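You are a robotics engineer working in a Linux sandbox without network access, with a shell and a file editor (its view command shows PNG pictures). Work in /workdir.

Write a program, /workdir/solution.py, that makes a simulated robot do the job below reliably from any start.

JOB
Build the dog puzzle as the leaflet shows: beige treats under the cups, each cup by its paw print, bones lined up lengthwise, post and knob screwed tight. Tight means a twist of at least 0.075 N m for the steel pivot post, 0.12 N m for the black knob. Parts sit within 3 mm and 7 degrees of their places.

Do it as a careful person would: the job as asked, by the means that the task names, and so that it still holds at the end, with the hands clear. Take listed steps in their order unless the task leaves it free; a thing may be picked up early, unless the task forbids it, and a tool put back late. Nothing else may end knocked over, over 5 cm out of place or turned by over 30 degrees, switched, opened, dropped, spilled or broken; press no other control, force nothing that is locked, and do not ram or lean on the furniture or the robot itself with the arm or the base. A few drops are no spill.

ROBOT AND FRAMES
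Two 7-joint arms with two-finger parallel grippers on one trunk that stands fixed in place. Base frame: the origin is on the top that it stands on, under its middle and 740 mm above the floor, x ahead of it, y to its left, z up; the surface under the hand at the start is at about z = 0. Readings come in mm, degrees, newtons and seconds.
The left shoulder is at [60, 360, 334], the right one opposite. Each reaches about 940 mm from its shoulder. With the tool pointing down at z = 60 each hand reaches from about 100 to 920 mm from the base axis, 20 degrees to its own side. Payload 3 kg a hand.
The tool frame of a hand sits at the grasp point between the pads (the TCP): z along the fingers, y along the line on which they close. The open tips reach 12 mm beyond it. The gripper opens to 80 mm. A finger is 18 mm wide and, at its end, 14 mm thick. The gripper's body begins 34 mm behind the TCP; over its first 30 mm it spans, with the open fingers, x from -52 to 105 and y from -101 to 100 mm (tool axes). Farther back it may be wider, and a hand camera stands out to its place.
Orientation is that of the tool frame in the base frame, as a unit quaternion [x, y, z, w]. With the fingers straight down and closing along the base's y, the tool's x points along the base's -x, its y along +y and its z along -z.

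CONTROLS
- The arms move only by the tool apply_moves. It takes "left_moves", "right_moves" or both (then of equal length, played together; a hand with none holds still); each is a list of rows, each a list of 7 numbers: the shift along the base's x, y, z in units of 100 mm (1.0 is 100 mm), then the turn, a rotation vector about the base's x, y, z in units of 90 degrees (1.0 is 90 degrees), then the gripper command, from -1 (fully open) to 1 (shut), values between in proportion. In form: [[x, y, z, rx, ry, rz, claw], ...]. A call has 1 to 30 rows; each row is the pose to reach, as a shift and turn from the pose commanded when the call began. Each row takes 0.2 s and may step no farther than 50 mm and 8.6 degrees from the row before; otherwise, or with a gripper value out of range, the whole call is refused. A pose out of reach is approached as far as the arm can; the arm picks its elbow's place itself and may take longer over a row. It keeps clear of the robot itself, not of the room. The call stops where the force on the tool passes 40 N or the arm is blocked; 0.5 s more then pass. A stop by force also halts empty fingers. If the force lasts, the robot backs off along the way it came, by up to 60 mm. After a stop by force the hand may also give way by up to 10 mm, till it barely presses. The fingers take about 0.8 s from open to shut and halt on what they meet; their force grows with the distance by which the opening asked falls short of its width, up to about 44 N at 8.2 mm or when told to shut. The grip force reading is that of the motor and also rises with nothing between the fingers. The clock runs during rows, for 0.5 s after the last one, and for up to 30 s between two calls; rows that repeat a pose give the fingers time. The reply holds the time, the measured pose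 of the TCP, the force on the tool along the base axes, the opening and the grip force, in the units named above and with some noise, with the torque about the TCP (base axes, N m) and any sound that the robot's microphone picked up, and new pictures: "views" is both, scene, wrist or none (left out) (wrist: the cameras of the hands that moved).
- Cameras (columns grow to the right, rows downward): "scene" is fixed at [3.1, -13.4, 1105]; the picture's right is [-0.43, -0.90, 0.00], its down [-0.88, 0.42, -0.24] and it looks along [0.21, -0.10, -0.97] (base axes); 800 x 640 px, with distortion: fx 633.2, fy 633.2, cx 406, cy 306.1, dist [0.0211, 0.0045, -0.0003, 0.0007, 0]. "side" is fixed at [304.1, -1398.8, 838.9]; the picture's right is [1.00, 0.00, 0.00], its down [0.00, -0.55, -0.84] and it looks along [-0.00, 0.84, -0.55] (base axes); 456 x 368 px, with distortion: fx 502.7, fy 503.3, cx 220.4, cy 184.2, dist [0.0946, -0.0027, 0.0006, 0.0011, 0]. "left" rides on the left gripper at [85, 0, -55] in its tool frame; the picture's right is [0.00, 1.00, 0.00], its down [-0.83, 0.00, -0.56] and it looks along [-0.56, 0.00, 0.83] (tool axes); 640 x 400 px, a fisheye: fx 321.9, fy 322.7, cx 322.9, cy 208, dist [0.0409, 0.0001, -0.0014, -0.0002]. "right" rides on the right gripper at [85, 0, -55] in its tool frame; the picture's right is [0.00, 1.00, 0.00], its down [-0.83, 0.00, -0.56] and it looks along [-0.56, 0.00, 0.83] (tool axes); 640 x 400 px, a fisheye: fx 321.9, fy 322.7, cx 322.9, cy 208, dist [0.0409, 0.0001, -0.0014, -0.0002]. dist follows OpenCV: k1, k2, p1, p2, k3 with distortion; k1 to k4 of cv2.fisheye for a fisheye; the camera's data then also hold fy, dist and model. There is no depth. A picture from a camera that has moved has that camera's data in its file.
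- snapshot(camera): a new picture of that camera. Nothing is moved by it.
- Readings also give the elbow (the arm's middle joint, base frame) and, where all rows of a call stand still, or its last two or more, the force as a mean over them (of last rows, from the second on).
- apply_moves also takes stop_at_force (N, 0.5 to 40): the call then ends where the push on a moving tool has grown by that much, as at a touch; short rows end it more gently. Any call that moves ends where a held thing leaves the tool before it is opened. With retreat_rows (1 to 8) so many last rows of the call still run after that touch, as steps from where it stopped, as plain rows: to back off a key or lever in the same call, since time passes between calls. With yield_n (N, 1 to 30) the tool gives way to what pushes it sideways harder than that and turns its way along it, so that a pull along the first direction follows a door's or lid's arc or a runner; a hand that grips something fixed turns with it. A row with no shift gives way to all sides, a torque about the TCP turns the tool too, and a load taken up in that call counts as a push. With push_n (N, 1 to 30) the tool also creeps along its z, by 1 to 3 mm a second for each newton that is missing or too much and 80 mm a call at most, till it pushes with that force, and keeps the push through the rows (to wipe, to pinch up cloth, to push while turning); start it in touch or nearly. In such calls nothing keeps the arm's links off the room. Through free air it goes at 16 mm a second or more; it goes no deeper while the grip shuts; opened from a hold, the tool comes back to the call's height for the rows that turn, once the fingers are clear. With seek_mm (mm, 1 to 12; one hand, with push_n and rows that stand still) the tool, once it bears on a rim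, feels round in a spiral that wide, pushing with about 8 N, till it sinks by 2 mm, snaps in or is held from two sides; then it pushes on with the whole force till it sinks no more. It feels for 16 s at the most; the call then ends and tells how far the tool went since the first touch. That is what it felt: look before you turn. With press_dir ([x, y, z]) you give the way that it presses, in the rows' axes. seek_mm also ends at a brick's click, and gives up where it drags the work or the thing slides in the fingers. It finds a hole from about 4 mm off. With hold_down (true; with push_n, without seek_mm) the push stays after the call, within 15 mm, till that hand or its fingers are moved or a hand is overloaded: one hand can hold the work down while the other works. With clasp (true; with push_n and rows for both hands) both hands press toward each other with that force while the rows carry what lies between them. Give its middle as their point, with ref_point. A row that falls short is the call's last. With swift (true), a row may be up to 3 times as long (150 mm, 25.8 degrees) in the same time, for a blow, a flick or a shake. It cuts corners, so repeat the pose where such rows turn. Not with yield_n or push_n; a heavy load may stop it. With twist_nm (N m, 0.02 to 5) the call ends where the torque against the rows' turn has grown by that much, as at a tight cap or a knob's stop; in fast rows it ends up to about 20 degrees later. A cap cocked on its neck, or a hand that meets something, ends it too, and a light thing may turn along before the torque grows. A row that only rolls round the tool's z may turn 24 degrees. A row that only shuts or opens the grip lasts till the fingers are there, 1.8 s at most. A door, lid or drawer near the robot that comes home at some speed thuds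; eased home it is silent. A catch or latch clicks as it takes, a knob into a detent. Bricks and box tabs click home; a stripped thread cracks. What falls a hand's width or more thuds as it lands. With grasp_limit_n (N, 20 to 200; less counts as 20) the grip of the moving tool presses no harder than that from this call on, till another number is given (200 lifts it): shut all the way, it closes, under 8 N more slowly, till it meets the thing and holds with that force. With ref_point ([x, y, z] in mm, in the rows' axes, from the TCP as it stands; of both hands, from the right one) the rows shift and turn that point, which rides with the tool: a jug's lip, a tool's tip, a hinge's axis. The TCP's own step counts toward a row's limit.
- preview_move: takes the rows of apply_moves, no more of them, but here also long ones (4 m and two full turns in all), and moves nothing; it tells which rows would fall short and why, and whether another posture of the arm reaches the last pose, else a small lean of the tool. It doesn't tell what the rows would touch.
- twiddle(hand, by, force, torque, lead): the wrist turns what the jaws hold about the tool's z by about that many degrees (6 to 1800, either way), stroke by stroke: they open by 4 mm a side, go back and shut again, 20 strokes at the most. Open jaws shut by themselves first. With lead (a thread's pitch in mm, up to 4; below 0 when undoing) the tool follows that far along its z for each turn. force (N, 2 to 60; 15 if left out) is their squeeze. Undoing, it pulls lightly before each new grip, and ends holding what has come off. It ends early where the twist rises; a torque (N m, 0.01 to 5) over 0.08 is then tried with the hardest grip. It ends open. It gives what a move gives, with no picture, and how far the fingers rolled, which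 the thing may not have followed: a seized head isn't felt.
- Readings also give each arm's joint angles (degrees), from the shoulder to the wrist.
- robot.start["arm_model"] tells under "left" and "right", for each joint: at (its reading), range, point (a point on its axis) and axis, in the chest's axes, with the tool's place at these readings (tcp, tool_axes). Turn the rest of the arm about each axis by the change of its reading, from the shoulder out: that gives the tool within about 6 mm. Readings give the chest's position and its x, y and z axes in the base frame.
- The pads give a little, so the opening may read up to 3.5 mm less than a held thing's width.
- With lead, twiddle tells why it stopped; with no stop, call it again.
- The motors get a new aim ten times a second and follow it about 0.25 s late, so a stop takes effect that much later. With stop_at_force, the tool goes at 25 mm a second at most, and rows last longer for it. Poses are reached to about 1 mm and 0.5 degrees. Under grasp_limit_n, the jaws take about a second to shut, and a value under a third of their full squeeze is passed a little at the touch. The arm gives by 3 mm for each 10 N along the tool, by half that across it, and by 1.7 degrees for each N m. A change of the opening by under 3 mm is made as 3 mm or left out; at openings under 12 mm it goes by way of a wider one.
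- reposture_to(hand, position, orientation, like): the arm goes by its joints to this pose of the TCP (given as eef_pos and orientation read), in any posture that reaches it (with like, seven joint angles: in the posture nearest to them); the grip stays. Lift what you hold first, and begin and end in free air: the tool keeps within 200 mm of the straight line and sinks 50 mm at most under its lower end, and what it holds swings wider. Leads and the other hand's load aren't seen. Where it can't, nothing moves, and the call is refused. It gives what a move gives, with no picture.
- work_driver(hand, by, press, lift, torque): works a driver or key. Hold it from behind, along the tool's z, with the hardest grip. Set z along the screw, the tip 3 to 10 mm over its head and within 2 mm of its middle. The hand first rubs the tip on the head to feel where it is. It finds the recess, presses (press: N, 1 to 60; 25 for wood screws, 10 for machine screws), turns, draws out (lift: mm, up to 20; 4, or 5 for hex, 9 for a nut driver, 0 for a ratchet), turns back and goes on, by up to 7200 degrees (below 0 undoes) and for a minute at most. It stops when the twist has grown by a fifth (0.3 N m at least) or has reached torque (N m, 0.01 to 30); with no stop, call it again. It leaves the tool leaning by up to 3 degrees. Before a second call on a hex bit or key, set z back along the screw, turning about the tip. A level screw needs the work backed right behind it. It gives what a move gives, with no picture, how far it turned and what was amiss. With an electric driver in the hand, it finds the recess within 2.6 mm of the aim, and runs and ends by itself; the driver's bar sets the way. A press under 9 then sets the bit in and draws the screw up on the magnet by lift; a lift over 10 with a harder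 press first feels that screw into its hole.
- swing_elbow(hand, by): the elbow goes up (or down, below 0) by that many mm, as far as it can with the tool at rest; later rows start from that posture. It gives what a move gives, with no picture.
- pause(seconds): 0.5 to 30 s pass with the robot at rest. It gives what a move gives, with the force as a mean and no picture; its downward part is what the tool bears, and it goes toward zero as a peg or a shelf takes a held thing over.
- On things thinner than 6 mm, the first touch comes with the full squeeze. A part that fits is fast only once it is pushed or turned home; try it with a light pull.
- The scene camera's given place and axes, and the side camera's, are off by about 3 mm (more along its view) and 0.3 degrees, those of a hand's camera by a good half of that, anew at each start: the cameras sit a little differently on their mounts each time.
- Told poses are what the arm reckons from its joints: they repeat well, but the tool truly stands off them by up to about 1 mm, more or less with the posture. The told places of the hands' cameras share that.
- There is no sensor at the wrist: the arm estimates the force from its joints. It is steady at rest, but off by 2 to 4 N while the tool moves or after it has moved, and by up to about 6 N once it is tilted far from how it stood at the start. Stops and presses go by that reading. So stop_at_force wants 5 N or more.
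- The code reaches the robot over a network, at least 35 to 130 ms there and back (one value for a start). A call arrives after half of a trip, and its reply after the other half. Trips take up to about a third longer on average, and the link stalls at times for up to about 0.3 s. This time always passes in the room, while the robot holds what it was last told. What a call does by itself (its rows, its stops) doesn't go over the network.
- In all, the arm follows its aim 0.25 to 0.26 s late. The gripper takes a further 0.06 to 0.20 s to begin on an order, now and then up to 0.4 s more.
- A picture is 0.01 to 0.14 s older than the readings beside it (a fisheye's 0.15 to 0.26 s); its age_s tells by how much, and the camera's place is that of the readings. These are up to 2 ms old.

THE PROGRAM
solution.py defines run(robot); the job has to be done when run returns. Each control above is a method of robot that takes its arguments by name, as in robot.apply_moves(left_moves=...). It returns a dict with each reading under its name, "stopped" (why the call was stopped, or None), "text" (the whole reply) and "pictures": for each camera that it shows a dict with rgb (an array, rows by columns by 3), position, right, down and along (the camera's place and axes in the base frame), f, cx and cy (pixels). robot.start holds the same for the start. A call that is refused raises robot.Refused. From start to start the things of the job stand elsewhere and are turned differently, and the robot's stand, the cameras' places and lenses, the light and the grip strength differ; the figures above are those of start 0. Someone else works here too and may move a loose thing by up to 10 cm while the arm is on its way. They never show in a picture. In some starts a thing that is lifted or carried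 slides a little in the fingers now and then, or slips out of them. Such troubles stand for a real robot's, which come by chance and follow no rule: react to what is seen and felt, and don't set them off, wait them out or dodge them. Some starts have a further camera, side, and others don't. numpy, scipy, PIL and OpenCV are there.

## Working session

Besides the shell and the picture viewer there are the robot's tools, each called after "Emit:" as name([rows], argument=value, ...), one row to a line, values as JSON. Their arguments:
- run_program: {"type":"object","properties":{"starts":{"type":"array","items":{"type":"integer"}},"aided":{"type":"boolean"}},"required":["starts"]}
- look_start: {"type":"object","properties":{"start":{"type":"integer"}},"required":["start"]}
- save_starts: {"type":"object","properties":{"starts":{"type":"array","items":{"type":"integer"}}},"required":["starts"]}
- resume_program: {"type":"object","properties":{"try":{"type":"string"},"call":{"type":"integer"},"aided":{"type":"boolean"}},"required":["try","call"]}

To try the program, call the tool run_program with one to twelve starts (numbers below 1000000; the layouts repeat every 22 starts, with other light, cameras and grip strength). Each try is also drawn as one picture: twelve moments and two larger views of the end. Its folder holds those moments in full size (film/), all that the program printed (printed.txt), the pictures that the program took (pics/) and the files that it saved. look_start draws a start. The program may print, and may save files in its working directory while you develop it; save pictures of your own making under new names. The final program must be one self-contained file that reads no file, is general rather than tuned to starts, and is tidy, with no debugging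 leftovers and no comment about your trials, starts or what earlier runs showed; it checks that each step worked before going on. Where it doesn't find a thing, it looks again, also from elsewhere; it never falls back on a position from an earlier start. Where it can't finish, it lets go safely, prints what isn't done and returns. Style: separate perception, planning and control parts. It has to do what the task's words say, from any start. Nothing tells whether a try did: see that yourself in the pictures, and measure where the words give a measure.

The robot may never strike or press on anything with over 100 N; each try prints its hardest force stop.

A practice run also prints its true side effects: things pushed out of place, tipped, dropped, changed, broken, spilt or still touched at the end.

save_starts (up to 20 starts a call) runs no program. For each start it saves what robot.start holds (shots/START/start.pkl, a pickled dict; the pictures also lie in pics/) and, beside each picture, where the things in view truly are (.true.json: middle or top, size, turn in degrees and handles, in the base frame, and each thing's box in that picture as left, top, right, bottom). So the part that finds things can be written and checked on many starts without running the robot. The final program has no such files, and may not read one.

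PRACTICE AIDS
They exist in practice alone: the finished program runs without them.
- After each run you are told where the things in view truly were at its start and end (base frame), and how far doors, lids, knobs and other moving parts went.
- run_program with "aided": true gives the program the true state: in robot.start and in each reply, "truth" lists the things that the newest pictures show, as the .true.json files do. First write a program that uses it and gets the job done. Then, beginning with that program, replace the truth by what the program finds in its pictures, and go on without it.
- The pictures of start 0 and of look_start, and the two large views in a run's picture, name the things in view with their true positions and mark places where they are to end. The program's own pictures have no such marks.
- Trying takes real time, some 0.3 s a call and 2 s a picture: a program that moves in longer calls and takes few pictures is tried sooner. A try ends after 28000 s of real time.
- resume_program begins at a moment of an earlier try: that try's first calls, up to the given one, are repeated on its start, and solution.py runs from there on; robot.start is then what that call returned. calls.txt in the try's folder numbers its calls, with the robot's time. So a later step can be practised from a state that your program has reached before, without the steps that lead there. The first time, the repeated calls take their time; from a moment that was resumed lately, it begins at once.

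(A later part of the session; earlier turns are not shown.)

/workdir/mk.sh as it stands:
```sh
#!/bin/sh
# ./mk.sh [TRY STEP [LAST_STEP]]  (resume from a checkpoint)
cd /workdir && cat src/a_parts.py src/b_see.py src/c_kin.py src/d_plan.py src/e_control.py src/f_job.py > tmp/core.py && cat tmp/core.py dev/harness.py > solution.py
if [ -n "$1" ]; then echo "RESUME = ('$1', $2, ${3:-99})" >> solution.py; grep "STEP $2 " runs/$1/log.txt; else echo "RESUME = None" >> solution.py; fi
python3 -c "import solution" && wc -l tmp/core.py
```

View /workdir/tmp/a.png

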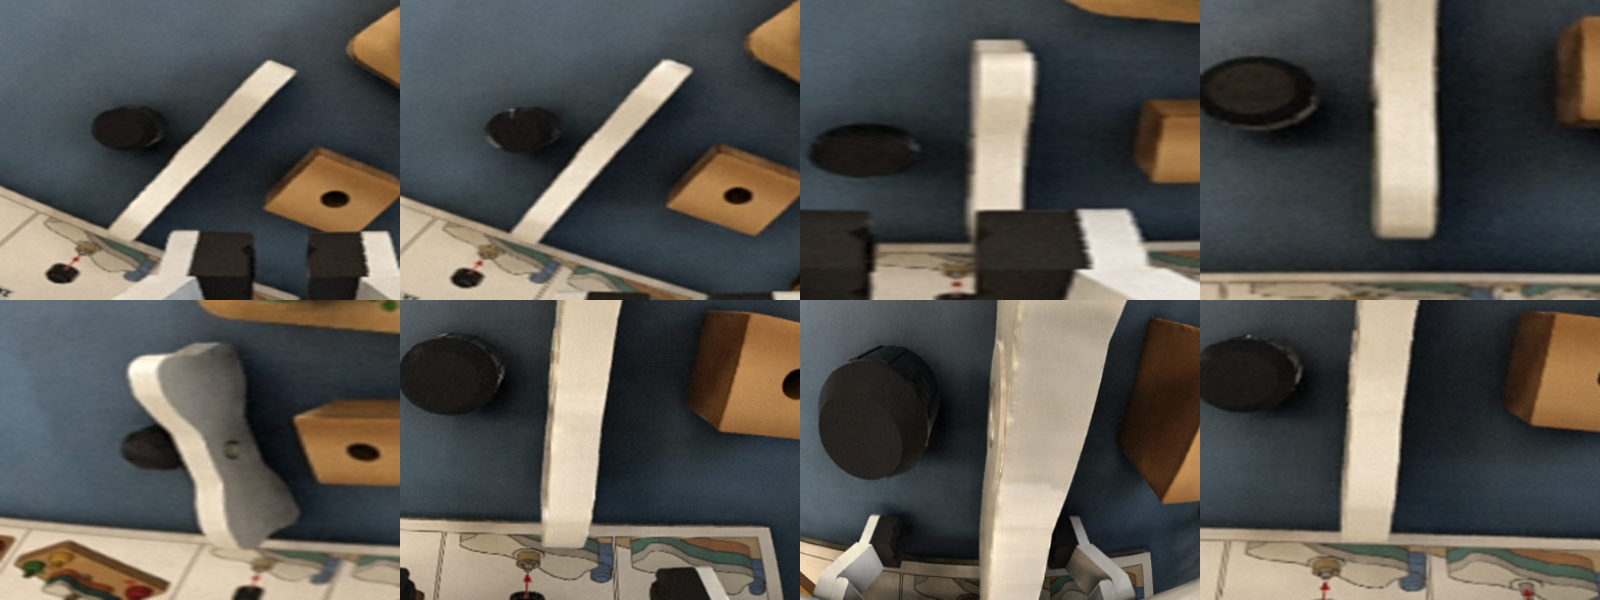

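```bash
cd /workdir && ./mk.sh && wc -l src/*.py && ls runs | tail -15 && cat src/a_parts.py
```

```text
2113 tmp/core.py
   321 src/a_parts.py
   477 src/b_see.py
   182 src/c_kin.py
   429 src/d_plan.py
   199 src/e_control.py
   505 src/f_job.py
  2113 total
042_start236
042_start239
042_start250
043_start177
043_start197
044_start182
044_start183
044_start187
044_start195
044_start196
044_start202
044_start205
044_start214
044_start220
044_start239
"""Build the dog puzzle of the leaflet with a two-armed robot.

The file has five parts: geometry and the catalogue of parts, perception,
planning, control, and the job itself.  Lengths are in mm, angles in degrees,
and a pose is a 4 x 4 matrix in the robot's base frame.
"""
import contextlib
import copy
import itertools
import re
from dataclasses import dataclass, replace

import cv2
import numpy as np
from scipy.spatial.transform import Rotation

# =============================================================================
# Geometry and the catalogue of parts
# =============================================================================

UP = np.array([0.0, 0.0, 1.0])


def frame(place=(0, 0, 0), turn=(0, 0, 0)):
    """The pose with this origin and this rotation vector."""
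    pose = np.eye(4)
    pose[:3, :3] = Rotation.from_rotvec(np.asarray(turn, float), degrees=True).as_matrix()
    pose[:3, 3] = place
    return pose


def upright(place, yaw=0.0):
    return frame(place, (0, 0, yaw))


def shifted(pose, by):
    """The pose moved along the base's axes."""
    return frame(by) @ pose


def carry(pose, points):
    """Points given in the axes of a pose, in the axes that the pose is given in."""
    return np.asarray(points, float) @ pose[:3, :3].T + pose[:3, 3]


def raised(pose, by):
    return shifted(pose, by * UP)


def inverse(pose):
    return np.linalg.inv(pose)


def origin(pose):
    return pose[..., :3, 3]


def yaw_of(pose):
    return np.degrees(np.arctan2(pose[1, 0], pose[0, 0]))


def tilt_of(pose):
    return np.degrees(np.arccos(np.clip(pose[2, 2], -1, 1)))


def motion(pose, other):
    """The shift and the rotation vector, in the base's axes, that lead from one pose to the other."""
    return origin(other) - origin(pose), Rotation.from_matrix(other[:3, :3] @ pose[:3, :3].T).as_rotvec(degrees=True)


def between(pose, other, share):
    shift, turn = motion(pose, other)
    return frame(origin(pose) + share * shift, share * turn) @ frame(-origin(pose)) @ pose


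def stepped(start, poses, step, turn):
    """The way from the start through the poses, in steps of at most this many mm and degrees."""
    way = []
    for pose in poses:
        shift, twist = motion(start, pose)
        count = int(np.ceil(max(length(shift) / step, length(twist) / turn, 0.1)))
        way += [between(start, pose, (k + 1) / count) for k in range(count)]
        start = pose
    return way


def wrapped(angle, period=360.0):
    return (angle + period / 2) % period - period / 2


def length(vectors):
    return np.linalg.norm(vectors, axis=-1)


def unit(vectors):
    return vectors / (length(vectors)[..., None] + 1e-12)


def apart(pose, other):
    """The level distance between two poses."""
    return length(origin(pose)[..., :2] - origin(other)[..., :2])


def lattice(*axes):
    """All combinations of the values on these axes, one to a row."""
    return np.stack(np.meshgrid(*axes, indexing="ij"), -1).reshape(-1, len(axes)).astype(float)


def oval(middle, half_x, half_y, count):
    angle = np.linspace(0, 2 * np.pi, count, endpoint=False)
    return np.add(middle, np.stack([half_x * np.cos(angle), half_y * np.sin(angle)], 1))


def circle(radius, count=32, middle=(0, 0)):
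    return oval(middle, radius, radius, count)


def evened(loop, spacing):
    """A closed outline, evenly sampled."""
    loop = np.vstack([loop, loop[:1]])
    run = np.r_[0, np.cumsum(length(np.diff(loop, axis=0)))]
    at = np.linspace(0, run[-1], int(run[-1] / spacing), endpoint=False)
    return np.stack([np.interp(at, run, loop[:, 0]), np.interp(at, run, loop[:, 1])], 1)


def mirrored(quarter):
    """The closed outline of which this is the quarter from +x round to +y."""
    half = np.vstack([quarter, np.multiply(quarter, (-1, 1))[::-1]])
    return np.vstack([half, -half])


def lifted(loop, z):
    return np.c_[loop, np.full(len(loop), float(z))]


def traced(loop, z):
    """The points of a level loop, with its direction at each of them."""
    return np.c_[lifted(loop, z), lifted(unit(np.roll(loop, -1, 0) - np.roll(loop, 1, 0)), 0)]


def placed_lines(pose, lines):
    return np.c_[carry(pose, lines[:, :3]), lines[:, 3:] @ pose[:3, :3].T]


class Shape:
    """A solid that stands on its origin.  It knows its outline from above and its visible edges."""

    def __init__(self, outline, height, holes, period):
        self.outline, self.height, self.period = outline, height, period
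        self.radius = length(outline).max()
        self.box = np.array([(*outline.min(0), 0), (*outline.max(0), height)])
        step = max(3.0, self.radius / 9)
        axis = np.arange(-np.ceil(self.radius / step), np.ceil(self.radius / step) + 1) * step
        cells = lattice(axis, axis)
        depth = self.depth(cells)
        for middle, radius in holes:
            depth = np.minimum(depth, length(cells - middle) - radius)
        outward = traced(outline, 0)[:, [4, 3]] * (1, -1)
        self.face = cells[depth > 1]
        self.halo = np.vstack([outline + gap * outward for gap in (4, 7)])[::1 + len(outline) // 50]

    def depth(self, points):
        """How far inside the outline these points lie; below 0 outside."""
        loop = self.outline.astype(np.float32)
        return np.array([cv2.pointPolygonTest(loop, (float(x), float(y)), True) for x, y in points[:, :2]])


class Turned(Shape):
    """A solid of revolution: (radius, z) from its foot up, the bore in its top and the socket in its foot."""

    def __init__(self, profile, bore=0.0, socket=0.0):
        self.profile = np.array(profile, float)
        radii, heights = self.profile.T
        super().__init__(circle(radii.max()), heights[-1], [((0, 0), bore)] if bore else [], 0)
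        self.bore, self.socket, self.level = bore, socket, heights[radii == radii.max()].mean()
        self.rims = np.vstack([traced(circle(r, 40), z) for r, z in self.profile]
                              + [traced(circle(r, 24), z) for r, z in ((bore, self.height), (socket, 0)) if r])
        levels = np.union1d(heights, np.arange(0, self.height, 8.0))
        self.skin = np.vstack([lifted(circle(self.radius_at(z), 16), z) for z in levels])
        self.rings = np.array([lifted(circle(r, 24), z) for r, z in self.profile])

    def radius_at(self, z):
        return np.interp(z, self.profile[:, 1], self.profile[:, 0], left=0, right=0)

    def edges(self, eye):
        """Points and directions of the rims and flanks that show from this place."""
        lines = [self.rims]
        bearing, distance = np.arctan2(eye[1], eye[0]), length(eye[:2]) + 1e-6
        for (r0, z0), (r1, z1) in zip(self.profile[:-1], self.profile[1:]):
            graze = (r0 + (r1 - r0) / (z1 - z0) * (eye[2] - z0)) / distance
            if abs(graze) < 1:
                count = max(2, int((z1 - z0) / 3))
                share = (np.arange(count)[:, None] + 0.5) / count
                for angle in (bearing - np.arccos(graze), bearing + np.arccos(graze)):
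                    low, high = (np.array([r * np.cos(angle), r * np.sin(angle), z]) for r, z in ((r0, z0), (r1, z1)))
                    lines.append(np.c_[low + share * (high - low), np.tile(unit(high - low), (count, 1))])
        lines = np.vstack(lines)
        sight = lines[:, None, :3] + unit(eye - lines[:, :3])[:, None] * np.arange(0.5, 50, 0.8)[:, None]
        return lines[~(length(sight[..., :2]) < self.radius_at(sight[..., 2]) - 0.15).any(1)]


class Toppled(Shape):
    """A solid of revolution that has tipped over toward -x, and the x at which the fingers take it."""

    def __init__(self, solid, tilt, held_at):
        tipped = frame(turn=(0, -tilt, 0))
        low, high = (extreme(carry(tipped, solid.skin), 0) for extreme in (np.min, np.max))
        self.solid, self.inner = solid, shifted(tipped, (-(low[0] + high[0]) / 2, 0, -low[2]))
        self.skin, self.rings = carry(self.inner, solid.skin), carry(self.inner, solid.rings)
        self.level, self.handle, self.bore = (high[2] - low[2]) / 2, carry(self.inner, held_at * UP)[0], solid.socket
        outline = evened(cv2.convexHull(np.float32(self.skin[:, :2]))[:, 0], 3.0)
        super().__init__(outline, high[2] - low[2], [], 360 if tilt < 180 else 0)

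    def edges(self, eye):
        return placed_lines(self.inner, self.solid.edges(carry(inverse(self.inner), eye)))


class Slab(Shape):
    """A flat part: a quarter of its outline, its thickness, and the holes and prints on its top."""

    def __init__(self, quarter, height, holes=(), prints=(), period=180):
        super().__init__(evened(mirrored(quarter), max(3.0, np.max(quarter) / 24)), height, holes, period)
        self.level = height
        self.foot = traced(self.outline, 0)
        self.rings = np.array([lifted(self.outline, z) for z in (0, height)])
        loops = [self.outline, *(circle(radius, 32, middle) for middle, radius in holes), *prints]
        self.top = np.vstack([traced(loop, height) for loop in loops])
        cells = lattice(*(np.arange(-size // 10, size // 10 + 1) * 10 for size in self.outline.max(0)))
        self.skin = np.vstack([lifted(self.outline[::2], z) for z in (0, height / 2)]
                              + [lifted(self.outline, height), lifted(cells[self.depth(cells) > 3], height)])

    def edges(self, eye):
        outward = self.foot[:, [4, 3]] * (1, -1)
        facing = (unit(eye - self.foot[:, :3])[:, :2] * outward).sum(1) > 0.2
        return np.vstack([self.top, self.foot[facing][::3]])


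@dataclass(frozen=True)
class Tint:
    """The ranges of a surface's hue, saturation and brightness; the last is counted from the table's."""
    hue: tuple
    saturation: tuple
    light: tuple = (-3, 3)
    pale: bool = False          # whether sunlight bleaches it to white


@dataclass(frozen=True, eq=False)
class Kind:
    """A sort of part: its looks, how many there are, and how it is held."""
    name: str
    shape: Shape
    tint: Tint
    count: int = 1
    grip_width: float = 0.0     # between the pads
    tip_height: float = 0.0     # of the finger tips over the part's foot
    grip_force: float = 200.0
    standing: "Kind" = None     # what a toppled part is when it has been stood up

    def toppled(self, tilt, held_at):
        return replace(self, shape=Toppled(self.shape, tilt, held_at), tip_height=2.0, standing=self)


BOARD_TOP = 30.0
WELLS = lattice((-122, 122), (-42, 42))
PAWS = lattice((-78, 78), (-58, 58))
PAW_PAD = np.array([0, -5.2])
PAW_TOES = ((-10.2, 2.2), (-3.8, 7.5), (3.8, 7.5), (10.2, 2.2))
PAW_PRINTS = ([oval(paw + PAW_PAD, 6.9, 5.7, 16) for paw in PAWS]
              + [oval(paw + toe, 2.6, 3.6, 8) for paw in PAWS for toe in PAW_TOES])
POCKETS = np.array([(-51.0, 0.0), (51.0, 0.0)])

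BOARD_QUARTER = [(162, 0), *(circle(14, 24, (148, 68))[:7]), (0, 82)]
BOARD_HOLES = [((0, 0), 4.0), *((well, 25.5) for well in WELLS)]
BONE_QUARTER = [(72.5, 0), (75, 12), (75.5, 19), (74, 23), (70, 26), (62, 28.5), (52, 29), (20, 17), (0, 17)]
BONE_BORE = ((0, 0), 6.5)
LOBE, LOBE_WIDTH = 57.0, 55.0       # where a bone is widest

BARE_BOARD = Slab(BOARD_QUARTER, BOARD_TOP, BOARD_HOLES)
PRINTED_BOARD = Slab(BOARD_QUARTER, BOARD_TOP, BOARD_HOLES, PAW_PRINTS)
TREAT = Turned([(10.9, 0), (12.4, 1.7), (12.4, 12.3), (10.2, 14.5)])
CUP = Turned([(25, 0), (25, 15.8), (22, 24.2), (11, 31.7), (11, 48), (8, 51.3)])
TREAT_BONE = Slab(BONE_QUARTER, 20, [BONE_BORE, *((pocket, 16.0) for pocket in POCKETS)])

WOOD = Tint((57, 77), (0.15, 0.8), (-0.7, 3), True)
BOARD = Kind("board", BARE_BOARD, WOOD)
BLOCK = Kind("post's block", Slab([(25, 0), (25, 25), (0, 25)], 34.5, period=90), WOOD)
POST = Kind("post", Turned([(4, 0), (4, 11.9), (6, 13.6), (6, 98.2), (4, 99.8), (4, 108.3)]), WOOD, 1, 12, 72)
BEIGE = Kind("beige treat", TREAT, Tint((62, 83), (0.25, 0.9), (-0.45, 3), True), 4, 25, 4, 20)
BROWN = Kind("brown treat", TREAT, Tint((34, 57), (0.25, 0.75), (-1.9, 0.4)), 4, 25, 4, 20)
CUPS = (Kind("red cup", CUP, Tint((23, 41), (0.64, 2.5)), 1, 22, 33),
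        Kind("yellow cup", CUP, Tint((73, 90), (0.64, 2.5)), 1, 22, 33),
        Kind("green cup", CUP, Tint((120, 160), (0.28, 1.5)), 1, 22, 33),
        Kind("blue cup", CUP, Tint((232, 256), (0.52, 2.0)), 1, 22, 33))
SPACER = Kind("spacer", Turned([(16, 0), (16, 14)], 6.3, 6.3), Tint((0, 360), (0, 0.17), (-0.6, 3), True), 1, 32, 3)
COLLAR = Kind("collar", Turned([(12, 0), (12, 14)], 6.3, 6.3), Tint((62, 92), (0.33, 1.6), (-2.2, 2)), 1, 24, 3)
KNOB = Kind("knob", Turned([(16.6, 0), (16.6, 21.3), (11.7, 29)], 0, 4.5), Tint((0, 360), (0, 0.19), (-2.5, -0.2)), 1, 33, 4)
ORANGE = Kind("orange bone", TREAT_BONE, Tint((50, 73), (0.5, 1.6), (-0.7, 3), True), 1, 34, 5)
TEAL = Kind("teal bone", TREAT_BONE, Tint((195, 220), (0.2, 1.5), (-0.7, 3)), 1, 34, 8)
WHITE = Kind("white bone", Slab(BONE_QUARTER, 14, [BONE_BORE]), Tint((0, 360), (0, 0.2), (0.3, 3), True), 1, 34, 3)
LOOSE_KINDS = (ORANGE, TEAL, WHITE, BLOCK, *CUPS, BEIGE, BROWN, SPACER, COLLAR, KNOB)
TOPPLED = {**{cup: [cup.toppled(115, 41)] for cup in CUPS},
           **{kind: [kind.toppled(90, 7)] for kind in (BEIGE, BROWN, SPACER, COLLAR)},
           KNOB: [KNOB.toppled(tilt, 12) for tilt in (90, 127, 180)]}

POST_IN_BLOCK = 6.2     # the height of its lower end
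POST_TOP = 126.5        # when it is screwed in
THREAD_PITCH = 1.25


@dataclass(eq=False)
class Part:
    """One part, where it was last seen, and how convincingly."""
    kind: Kind
    pose: np.ndarray
    score: float = 1.0

    @property
    def skin(self):
        return carry(self.pose, self.kind.shape.skin)
```

```bash
cd /workdir && cat src/f_job.py
```

```text
# =============================================================================
# The job
# =============================================================================

POST_SHAFT = Turned([(6, 28.3), *POST.shape.profile[3:]])       # what shows of it above its block
TREAT_TOP = Turned(TREAT.profile[-2:])                          # what shows of it in its seat
LOWEST_OVER_POST = POST_TOP - 44        # for the finger tips, before the palm comes near the post
SURVEY_PLACES = np.array([[(400, 230, 420), (400, -230, 420)], [(530, 310, 400), (530, -300, 400)]], float)
ATTEMPTS = 6


@dataclass
class Seat:
    """A place in the puzzle.  Its heights are those of the part's foot over the table."""
    kind: Kind
    base: Kind          # the board, or the bone with the pocket
    spot: tuple         # in the base's axes
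    entry: float        # where the part could first touch something
    release: float      # where it is let go
    rest: float         # where it comes to lie
    torque: float = 0.0

    def pose(self, z, base_pose):
        top = self.base.shape.height
        return upright(carry(base_pose, (*self.spot, top)) + (z - base_pose[2, 3] - top) * UP, yaw_of(base_pose))


def leaflet_steps(cups):
    """The seats in the leaflet's order."""
    def over_post(kind, rest):
        return Seat(kind, BOARD, (0, 0), POST_TOP, max(rest, LOWEST_OVER_POST - kind.tip_height), rest)

    def pockets(bone, top):
        return [Seat(BROWN, bone, pocket, top, top + 2.3 - BROWN.tip_height, top - 16) for pocket in POCKETS]

    return [*(Seat(BEIGE, BOARD, well, BOARD_TOP, BOARD_TOP + 1.5 - BEIGE.tip_height, 14.5) for well in WELLS),
            *(Seat(cup, BOARD, well, BOARD_TOP, 23, 23) for well, cup in zip(WELLS, cups)),
            Seat(POST, BOARD, (0, 0), BOARD_TOP, 21.8, 18.1, torque=0.14),
            over_post(SPACER, 30.5),
            over_post(ORANGE, 45), *pockets(ORANGE, 65),
            over_post(TEAL, 66), *pockets(TEAL, 86),
            over_post(WHITE, 87.5),
            over_post(COLLAR, 102),
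            Seat(KNOB, BOARD, (0, 0), POST_TOP, 125.5, 118.2, torque=0.2)]


@dataclass
class Load:
    """A part in a hand, with its pose in the tool's axes and the place where it can be put aside."""
    kind: Kind
    arm: Arm
    grip: Grip
    hold: np.ndarray
    aside: Station

    @property
    def part(self):
        return Part(self.kind, self.hold)

    def tool_for(self, pose):
        """The tool's pose that brings the part to this pose, with the hand headed as it is now."""
        turn = heading(self.arm.aim) - heading(pose @ inverse(self.hold))
        return pose @ upright((0, 0, 0), 180 * np.round(turn / 180) if self.kind.shape.period else turn) @ inverse(self.hold)


class Builder:
    """Finds the parts and fits them, one after the other."""

    def __init__(self, robot):
        self.body = Body(robot)
        self.arms = self.body.arms
        self.world = self.planner = self.cups = self.load = self.setback = None
        self.searches = 0

    # --- Looking over the table ----------------------------------------------

    def look_from(self, places, pitch=-34):
        """Both hands' views from these places high over the table, where the cameras point straight down."""
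        stopped = self.body.play({arm: arm.way([tool_pose(place, 0, pitch)]) for arm, place in zip(self.arms, places)}, True)
        if stopped:
            raise Setback(f"the arms were stopped: {stopped}")
        return [arm.last_view() for arm in self.arms]

    def survey(self, attempt):
        """Find the board, its paw prints and the loose parts."""
        self.body.play({arm: arm.way([shifted(arm.aim, (-20, 0, max(0, 420 - arm.aim[2, 3])))]) for arm in self.arms})
        aside = lifted(circle(40 * bool(attempt), ATTEMPTS), 0)[attempt]
        views = [view for places in SURVEY_PLACES for view in self.look_from(places + aside)]
        boards = [part for view in views for part in sight(view, BOARD)]
        if not boards:
            raise Setback("the board isn't in sight")
        board = max(boards, key=lambda part: part.score).pose
        self.world = World(board, *find_surroundings(views, board))
        self.planner = Planner(self.world, self.arms)
        for arm in self.arms:
            arm.swing([arm.parked_posture], PARKED[arm.side])
        close_views = []
        for k, arm in enumerate(self.arms):
            close_views += self.calibrate_camera(arm)
            for view in views[k::2]:
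                view.remount(arm.mount)
        self.cups = read_paws(close_views, self.world.board.pose)
        for view in views:
            self.world.observe(view)

    def calibrate_camera(self, arm):
        """Look at the board with the wrist at three turns; that tells how the camera truly sits."""
        shoulder = arm.kinematics.shoulder[:2]
        outward = origin(self.world.board.pose)[:2] - shoulder
        place = shoulder + unit(outward) * np.clip(length(outward), 350, 700)
        bearing = np.degrees(np.arctan2(outward[1], outward[0])) + (45 if arm.side == "right" else -45)
        views = []
        for turn in (-110, 0, 110):
            self.travel(arm, tool_pose((*place, 230), bearing + turn))
            views.append(arm.look())
        fit = calibrate(views, self.world.board.pose)
        note("calib", arm.side, views[0].mount, fit.support, origin(fit.pose), yaw_of(fit.pose))
        if fit.support < 0.6:
            raise Setback("the board isn't where it seemed to be")
        arm.mount = views[0].mount
        self.world.move(self.world.board, fit.pose)
        return views

    def past_load(self, view):
        return view.without([carry(self.load.arm.pose, self.load.part.skin)] if self.load else [])

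    def look_at(self, spot, height):
        """A view of a spot on the table in a list, which is empty if no arm can get over it."""
        for arm, stance in self.planner.lookouts(spot, height):
            self.travel(arm, stance.tool, stance.posture)
            return [self.past_load(arm.look())]
        return []

    def locate(self, view, base):
        """Measure the board, or a bone on it, in a close view."""
        others = [part.skin for part in self.world.parts() if part is not base and part.skin[:, 2].max() > base.skin[:, 2].max()]
        view, shape = view.without(others), PRINTED_BOARD if base.kind is BOARD else base.kind.shape
        fit = measure_base(view, shape, base.pose)
        note("base", base.kind.name, origin(fit.pose) - origin(base.pose), yaw_of(fit.pose) - yaw_of(base.pose), fit.support, fit.shown)
        if fit.support < 0.5:
            raise Displaced(f"the {base.kind.name} isn't where it was")
        self.world.move(base, fit.pose)
        return fit.pose

    def find_board(self):
        """Look for the board from high above, with an empty hand."""
        if self.load:
            self.put_aside()
        board = self.world.board
        for view in self.look_at(origin(board.pose)[:2], 320):
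            for seen in sight(view, BOARD)[:1]:
                turn = 180 * np.round((yaw_of(board.pose) - yaw_of(seen.pose)) / 180)
                self.world.move(board, seen.pose @ upright((0, 0, 0), turn))
                self.locate(view, board)
            self.world.observe(view, around(board.pose, 350))

    def find(self, kind):
        """The loose parts of a kind.  If none is known, the table is searched, from where the hand is outward."""
        if not self.world.best(kind):
            hand = min((arm.pose for arm in self.arms), key=lambda pose: pose[2, 3])
            spots = lattice((170, 400, 600), self.world.board.pose[1, 3] + np.arange(-500, 501, 250))
            self.searches += 1
            self.world.strays |= {kind} & set(LOOSE_KINDS)
            spots = spots + circle(50, 3)[self.searches % 3]
            for spot in [origin(hand)[:2], *sorted(spots, key=lambda spot: length(spot - origin(hand)[:2]))]:
                for view in self.look_at(spot, 240):
                    self.world.observe(view, around(frame((*spot, 0)), 300))
                note("search", kind.name, spot, [origin(p.pose) for p in self.world.best(kind)])
                if self.world.best(kind):
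                    break
            else:
                raise Setback(f"no {kind.name} is in sight")
        return self.world.best(kind)

    # --- Getting about -------------------------------------------------------

    def travel(self, arm, goal, posture=None, ignoring=()):
        """Bring a hand to a pose, with the other arm parked.  Where the robot declines a way, a wider one is tried."""
        for other in self.arms:
            if other is not arm and not other.parked and goal is not PARKED[arm.side]:
                self.park(other)
        posture = arm.kinematics.solve(goal[None])[0] if posture is None else posture
        load = self.load.part if self.load and self.load.arm is arm else None
        for detour in (0, 50, 110, 200):
            route = plan_route(arm, arm.joints, posture, self.planner.obstacles(*ignoring), arm.width, load, detour)
            if route is None:
                break
            with contextlib.suppress(Declined):
                return arm.swing(route, goal)
        raise Setback(f"the {arm.side} arm has no clear way")

    def hover(self, arm, stance):
        """Bring a hand over its stance.  A stance that it can't get to isn't planned again."""
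        try:
            self.travel(arm, raised(stance.tool, HOVER), stance.posture)
        except Setback as setback:
            self.planner.failed += [(arm, stance.tool)] * (not isinstance(setback, Dropped))
            raise

    def descend(self, arm, goal, via, look=False):
        """Bring a hovering hand down to a pose, where nothing should be in the way."""
        if arm.feel(via, goal, step=5, force=9, look=look):
            self.planner.failed.append((arm, goal))
            raise Setback(f"the {arm.side} hand was held up on its way down")

    def park(self, arm):
        self.travel(arm, PARKED[arm.side], arm.parked_posture)

    # --- Taking a part -------------------------------------------------------

    def approach(self, target):
        """Bring a hand over the next part to take, till a close look finds it where it was expected."""
        for _ in range(10):
            errand = self.planner.errand(self.find(target.kind), target)
            expected, arm, pick = errand.part, errand.transfer.arm, errand.transfer.pick
            note("plan", expected.kind.name, origin(expected.pose), arm.side, errand.transfer.cost, heading(pick.tool), errand.transfer.grip, pick.posture, heading(errand.transfer.place.tool), "direct" if errand.station is target else origin(errand.station.pose))
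            self.hover(arm, pick)
            arm.opening = Station(expected.kind, expected.pose).opening(errand.transfer.grip)
            view = arm.look()
            part = self.world.look_for(view, expected)
            if part is None or part.kind is not expected.kind:
                continue
            grasp = self.regrasp(pick.tool, expected.pose, part)
            note("seen", origin(part.pose), part.score, apart(part.pose, expected.pose), part is expected)
            shift, turn = map(length, motion(grasp, pick.tool))
            if shift > 10 or turn > 25 or self.planner.obstacles(part).room([grasp], arm.opening, station=part)[0] < 2:
                continue
            if arm.can_reach(grasp):
                errand.part, pick.tool = part, grasp
                return errand, view
            self.planner.failed.append((arm, grasp))
        raise Setback(f"the {target.kind.name} doesn't stay put")

    @staticmethod
    def regrasp(grasp, old_pose, part):
        """The same grasp on the part where it is now."""
        turn = wrapped(yaw_of(part.pose) - yaw_of(old_pose), part.kind.shape.period) if part.kind.shape.period else 0
        return upright(origin(part.pose), turn) @ shifted(grasp, -origin(old_pose))

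    def take(self, errand, view):
        """Grip the part under the hand and lift it."""
        part, arm, grip, grasp = errand.part, errand.transfer.arm, errand.transfer.grip, errand.transfer.pick.tool
        kind, shape = part.kind, POST_SHAFT if part.kind is POST else part.kind.shape
        self.descend(arm, grasp, raised(grasp, kind.shape.height - kind.tip_height + 20), look=True)
        close = arm.last_view().without([other.skin for other in self.world.parts() if apart(other.pose, part.pose) > 15])
        pose = align([view, close], shape, part.pose, (3, 3, 0.7, 0, 0, 3 if shape.period else 0)).pose
        last = check_fit([close], shape, pose)
        note("bottom", origin(pose), last.support, last.shown, carry(inverse(arm.pose), origin(pose)))
        if last.support < (0.2 if kind.standing else 0.35) and last.shown > 0.3:
            self.planner.failed.append((arm, grasp))
            raise Setback(f"the {kind.name} isn't between the fingers")
        hold = centred(kind, inverse(arm.pose) @ pose)
        arm.set_fingers(0, kind.grip_force)
        note("grip", arm.width, arm.reading("finger_force"))
        if abs(arm.width - grip.width + 1.5) > 3.5:
            raise Setback(f"the fingers missed the {kind.name}")
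        self.world.take(part)
        out = self.planner.way_out(part)
        aside = errand.station if errand.staging else Station(kind, shifted(part.pose, out), 5.0)
        self.load = Load(kind, arm, grip.closed, hold, aside)
        if out.any():
            arm.feel(raised(arm.aim, 2), shifted(arm.aim, out + 2 * UP), step=4, force=12)
        arm.go(raised(arm.aim, 30), step=10)
        view = arm.go(raised(arm.aim, HOVER - 30), step=25, look=bool(shape.period))
        if view:
            self.check_load(view)

    def check_load(self, view):
        """See whether the load is still between the fingers, and how it is held now."""
        load = self.load
        arm, kind = load.arm, load.kind
        if arm.width < 0.7 * load.grip.width - 5:
            raise Dropped(f"the {kind.name} is no longer between the fingers")
        fit = measure_held(view, kind, arm.pose, load.hold)
        change = inverse(arm.pose @ load.hold) @ fit.pose
        note("held", origin(change), motion(np.eye(4), change)[1], fit.support, fit.shown, arm.width)
        if fit.support > 0.4:
            load.hold = inverse(arm.pose) @ fit.pose

    # --- Setting a part down -------------------------------------------------

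    def bring(self, station, stance=None):
        """Carry the load over a station and see how it is held now.  Returns the view from there."""
        arm, grip = self.load.arm, self.load.grip
        self.hover(arm, stance or self.planner.stance([arm], station, grip, self.load.part)[1])
        view = arm.look()
        self.check_load(view)
        return self.past_load(view)

    def reach_for(self, pose):
        """The tool's pose that brings the load to this pose, if the hand can get there from where it hovers."""
        arm, kind, tool = self.load.arm, self.load.kind, self.load.tool_for(pose)
        if length(motion(arm.aim, tool)[1]) > 8 + 10 * bool(kind.shape.period):
            raise Setback(f"the {kind.name} hangs askew")
        if not arm.can_reach(tool):
            self.planner.failed.append((arm, tool))
            raise Setback(f"the place for the {kind.name} is out of reach from here")
        return tool

    def lower(self, bottom, depth, by_touch):
        """Lower the hand to a pose.  Over the last part of that way, the depth, its load may be caught; it then feels for the way in."""
        arm, leeway = self.load.arm, np.clip(depth / 2, 3.5, 8)
        self.descend(arm, raised(bottom, depth + 9), raised(bottom, depth + 22))
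        for _ in range(4):
            touched = arm.feel(raised(arm.aim, bottom[2, 3] - arm.pose[2, 3] - 3 * by_touch))
            left = arm.pose[2, 3] - bottom[2, 3]
            note("lower", touched, left, origin(arm.pose) - origin(bottom), arm.reading("wrist_force"))
            if left < leeway or not depth:
                return
            if arm.seek(4, 8):
                leeway = 11
            note("seek", origin(arm.pose) - origin(bottom))
        raise Setback(f"the {self.load.kind.name} doesn't go in")

    def let_go(self, arm):
        """Open the fingers, lift the hand clear and look."""
        self.load = None
        arm.set_fingers(arm.width + 11)
        arm.go(raised(arm.aim, 30), step=12)
        return arm.go(raised(arm.aim, HOVER - 30), step=25, look=True)

    def put_aside(self):
        """Stand the load on the table, or the post in its block."""
        load = self.load
        arm, pose = load.arm, load.aside.pose
        self.bring(load.aside)
        if load.kind is POST:
            self.lower(load.tool_for(pose), BLOCK.shape.height - POST_IN_BLOCK, True)
        else:
            skin = carry(arm.aim, load.part.skin)
            self.lower(shifted(arm.aim, origin(pose) - skin.min(0) - np.ptp(skin, axis=0) * (0.5, 0.5, 0)), 0, True)
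        part = Part(load.aside.kind, pose)
        self.world.put_back(part)
        self.world.look_for(self.let_go(arm), part)

    def rake(self, errand):
        """Put the cup in the hand over a treat, and slide both out into the open."""
        arm, expected = self.load.arm, errand.quarry
        self.world.forget(expected)
        try:
            view = self.bring(errand.station, errand.transfer.place)
        finally:
            self.world.put_back(expected)
        treat = self.world.look_for(view, expected)
        if treat in (None, expected) or apart(treat.pose, expected.pose) > 6:
            return
        path = [shifted(pose, origin(treat.pose) - origin(expected.pose)) for pose in errand.path]
        first, above, *tools = np.array(path) @ inverse(path[0]) @ self.reach_for(path[0])
        note("rake", origin(treat.pose), treat.score, origin(first), origin(tools[-1]), tilt_of(path[0]))
        if not all(arm.can_reach(tool) for tool in tools):
            self.planner.failed.append((arm, first))
            raise Setback(f"the cup can't get over the {treat.kind.name} from here")
        self.descend(arm, above, first)
        arm.feel(tools[0])
        if arm.pose[2, 3] - tools[0][2, 3] > 5:
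            raise Setback(f"the cup doesn't go over the {treat.kind.name}")
        arm.feel(*tools[1:], step=4, force=12)
        end = origin(arm.pose @ self.load.hold)
        treat.pose = upright((end - 8 * unit(end - origin(path[-2]))) * (1, 1, 0))
        self.world.look_for(self.past_load(arm.go(raised(arm.aim, HOVER), step=15, look=True)), treat)

    def screw(self, arm, seat):
        """Screw the part that stands started in its thread down tight, with an upright hand.  Returns that hand's arm."""
        kind, board = seat.kind, self.world.board
        station, grip = Station(kind, seat.pose(seat.release, board.pose)), Grip(kind.grip_width, 0)
        held_high = arm.aim[2, 3] - station.tools(grip)[0, 2, 3] > 9
        if not self.load or held_high or abs(pitch_of(arm.aim)) > 4 or screwing_cost(arm.joints) > 12:
            if self.load:
                self.let_go(arm)
            arm, stance = self.planner.stance(self.arms, station, grip, extra=lambda stance: screwing_cost(stance.posture))
            self.hover(arm, stance)
            arm.opening = station.opening(grip)
            self.locate(arm.look(), board)
            tool = tool_pose((*origin(board.pose)[:2], stance.tool[2, 3]), heading(stance.tool))
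            self.descend(arm, tool, raised(tool, kind.shape.height - kind.tip_height + 20))
        else:
            self.load = None
            arm.set_fingers(kind.grip_width + 8)
            arm.go(tool_pose((*origin(board.pose)[:2], arm.aim[2, 3]), heading(arm.aim)), step=5)
        to_go = 360 * (seat.release - seat.rest) / THREAD_PITCH
        for _ in range(10):
            tight, turned = arm.twiddle(720, seat.torque)
            note("twiddle", tight, turned, self.body.readings["stopped"], origin(arm.pose), heading(arm.pose), arm.joints)
            to_go -= turned
            if tight and (to_go < 90 or turned < 30):       # an early stop counts only if it stays put
                return arm
        raise Setback(f"the {kind.name} doesn't come tight")

    def seated(self, seat, part, view):
        """Whether a view shows a part in its seat."""
        base, shape = self.world.built(seat.base), {TREAT: TREAT_TOP, POST.shape: POST_SHAFT}.get(seat.kind.shape, seat.kind.shape)
        pose = seat.pose(seat.rest, self.locate(view, base))
        fit = align([view], shape, pose, (2, 2, 2, 0, 0, 4 if shape.period else 0))
        note("rest", seat.kind.name, origin(fit.pose) - origin(pose), yaw_of(fit.pose) - yaw_of(pose), fit.support, fit.shown)
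        if fit.support < 0.3 or apart(fit.pose, pose) > 4:
            return False
        self.world.move(part, fit.pose)
        return True

    # --- The leaflet's steps -------------------------------------------------

    def target(self, seat):
        return Station(seat.kind, seat.pose(seat.release, self.world.built(seat.base).pose), 4.0)

    def fetch(self, seat):
        """Get a part for a seat into a hand that can bring it there."""
        for _ in range(6):
            if self.load:
                self.put_aside()
            errand, view = self.approach(self.target(seat))
            self.take(errand, view)
            if errand.quarry:
                self.rake(errand)
            elif not errand.staging:
                return
        raise Setback(f"the {seat.kind.name} can't be brought to its place")

    def put_in(self, seat, regrip):
        """Bring a part into its seat.  Returns the arm, which still holds it."""
        kind = seat.kind
        if regrip or not self.load or self.load.kind is not kind:
            self.fetch(seat)
        base_pose = self.locate(self.bring(self.target(seat)), self.world.built(seat.base))
        bottom = self.reach_for(seat.pose(seat.release, base_pose))
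        by_touch = seat.release <= seat.rest or seat.torque > 0
        if not by_touch:        # the finger tips must stop short of what is under them, however deep the part hangs
            bottom[2, 3] = seat.release + kind.tip_height + tip_drop(pitch_of(bottom))
        self.lower(bottom, seat.entry - seat.release, by_touch)
        return self.load.arm

    def recover(self, setback):
        """After a setback, lift the working hand clear and see how things lie now."""
        for arm in self.arms:
            if self.world and not arm.parked:
                if not self.load:
                    arm.set_fingers(min(max(arm.width + 10, arm.opening), FULL_OPENING))
                rises = np.linspace(np.clip(200 - arm.aim[2, 3], 0, 120), 0, 7)
                rise = next((rise for rise in rises if arm.leeway_at(raised(arm.aim, rise)) > 2), 0)
                self.body.play({arm: arm.way([raised(arm.aim, rise)], 20)})
                self.world.observe(self.past_load(arm.look()), around(arm.pose, 250))
        if isinstance(setback, Displaced):
            self.find_board()

    @contextlib.contextmanager
    def watching(self):
        """Report a setback, and note whether it has cost the load."""
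        try:
            yield
        except Setback as setback:
            print(setback)
            self.setback = setback
            if isinstance(setback, Dropped) and self.load:
                self.world.strays |= {self.load.aside.kind} & set(LOOSE_KINDS)
                self.load = None

    def persist(self, step):
        """Do a step, which is told the number of the attempt, and try it again after a setback."""
        for attempt in range(ATTEMPTS):
            with self.watching():
                return step(attempt)
            with self.watching():
                self.recover(self.setback)
        raise Setback("too many setbacks")

    def confirm(self, seat, part, view):
        """Whether a part lies in its seat.  If the view from the hand leaves a doubt, it is looked at from above."""
        with contextlib.suppress(Displaced):
            if self.seated(seat, part, view):
                return True
        return self.persist(lambda attempt: any(
            self.seated(seat, part, view) for view in self.look_at(origin(part.pose)[:2], seat.rest + 170)))

    def fit(self, seat):
        """Do one step of the leaflet."""
        arm = self.persist(lambda attempt: self.put_in(seat, attempt % 3 == 2))
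        part = Part(seat.kind, seat.pose(seat.rest, self.world.built(seat.base).pose))
        self.world.fitted.append(part)
        if seat.torque:
            arm = self.persist(lambda attempt: self.screw(arm, seat))
        if not self.confirm(seat, part, self.let_go(arm)):
            print(f"the {seat.kind.name} can't be made out in its seat")

    def withdraw(self):
        """Put down what is held and bring both hands clear."""
        with contextlib.suppress(Setback):
            self.persist(lambda attempt: self.load and self.put_aside())
        for arm in sorted(self.arms, key=lambda arm: arm.parked):
            with contextlib.suppress(Setback):
                self.persist(lambda attempt: self.world and self.park(arm))

    def build(self):
        seats = leaflet_steps(CUPS)
        try:
            self.persist(self.survey)
            seats = leaflet_steps(self.cups)
            while seats:
                self.fit(seats[0])
                seats.pop(0)
        except Setback:
            print("Not done:", ", ".join(seat.kind.name for seat in seats))
        self.withdraw()


def run(robot):
    Builder(robot).build()
```

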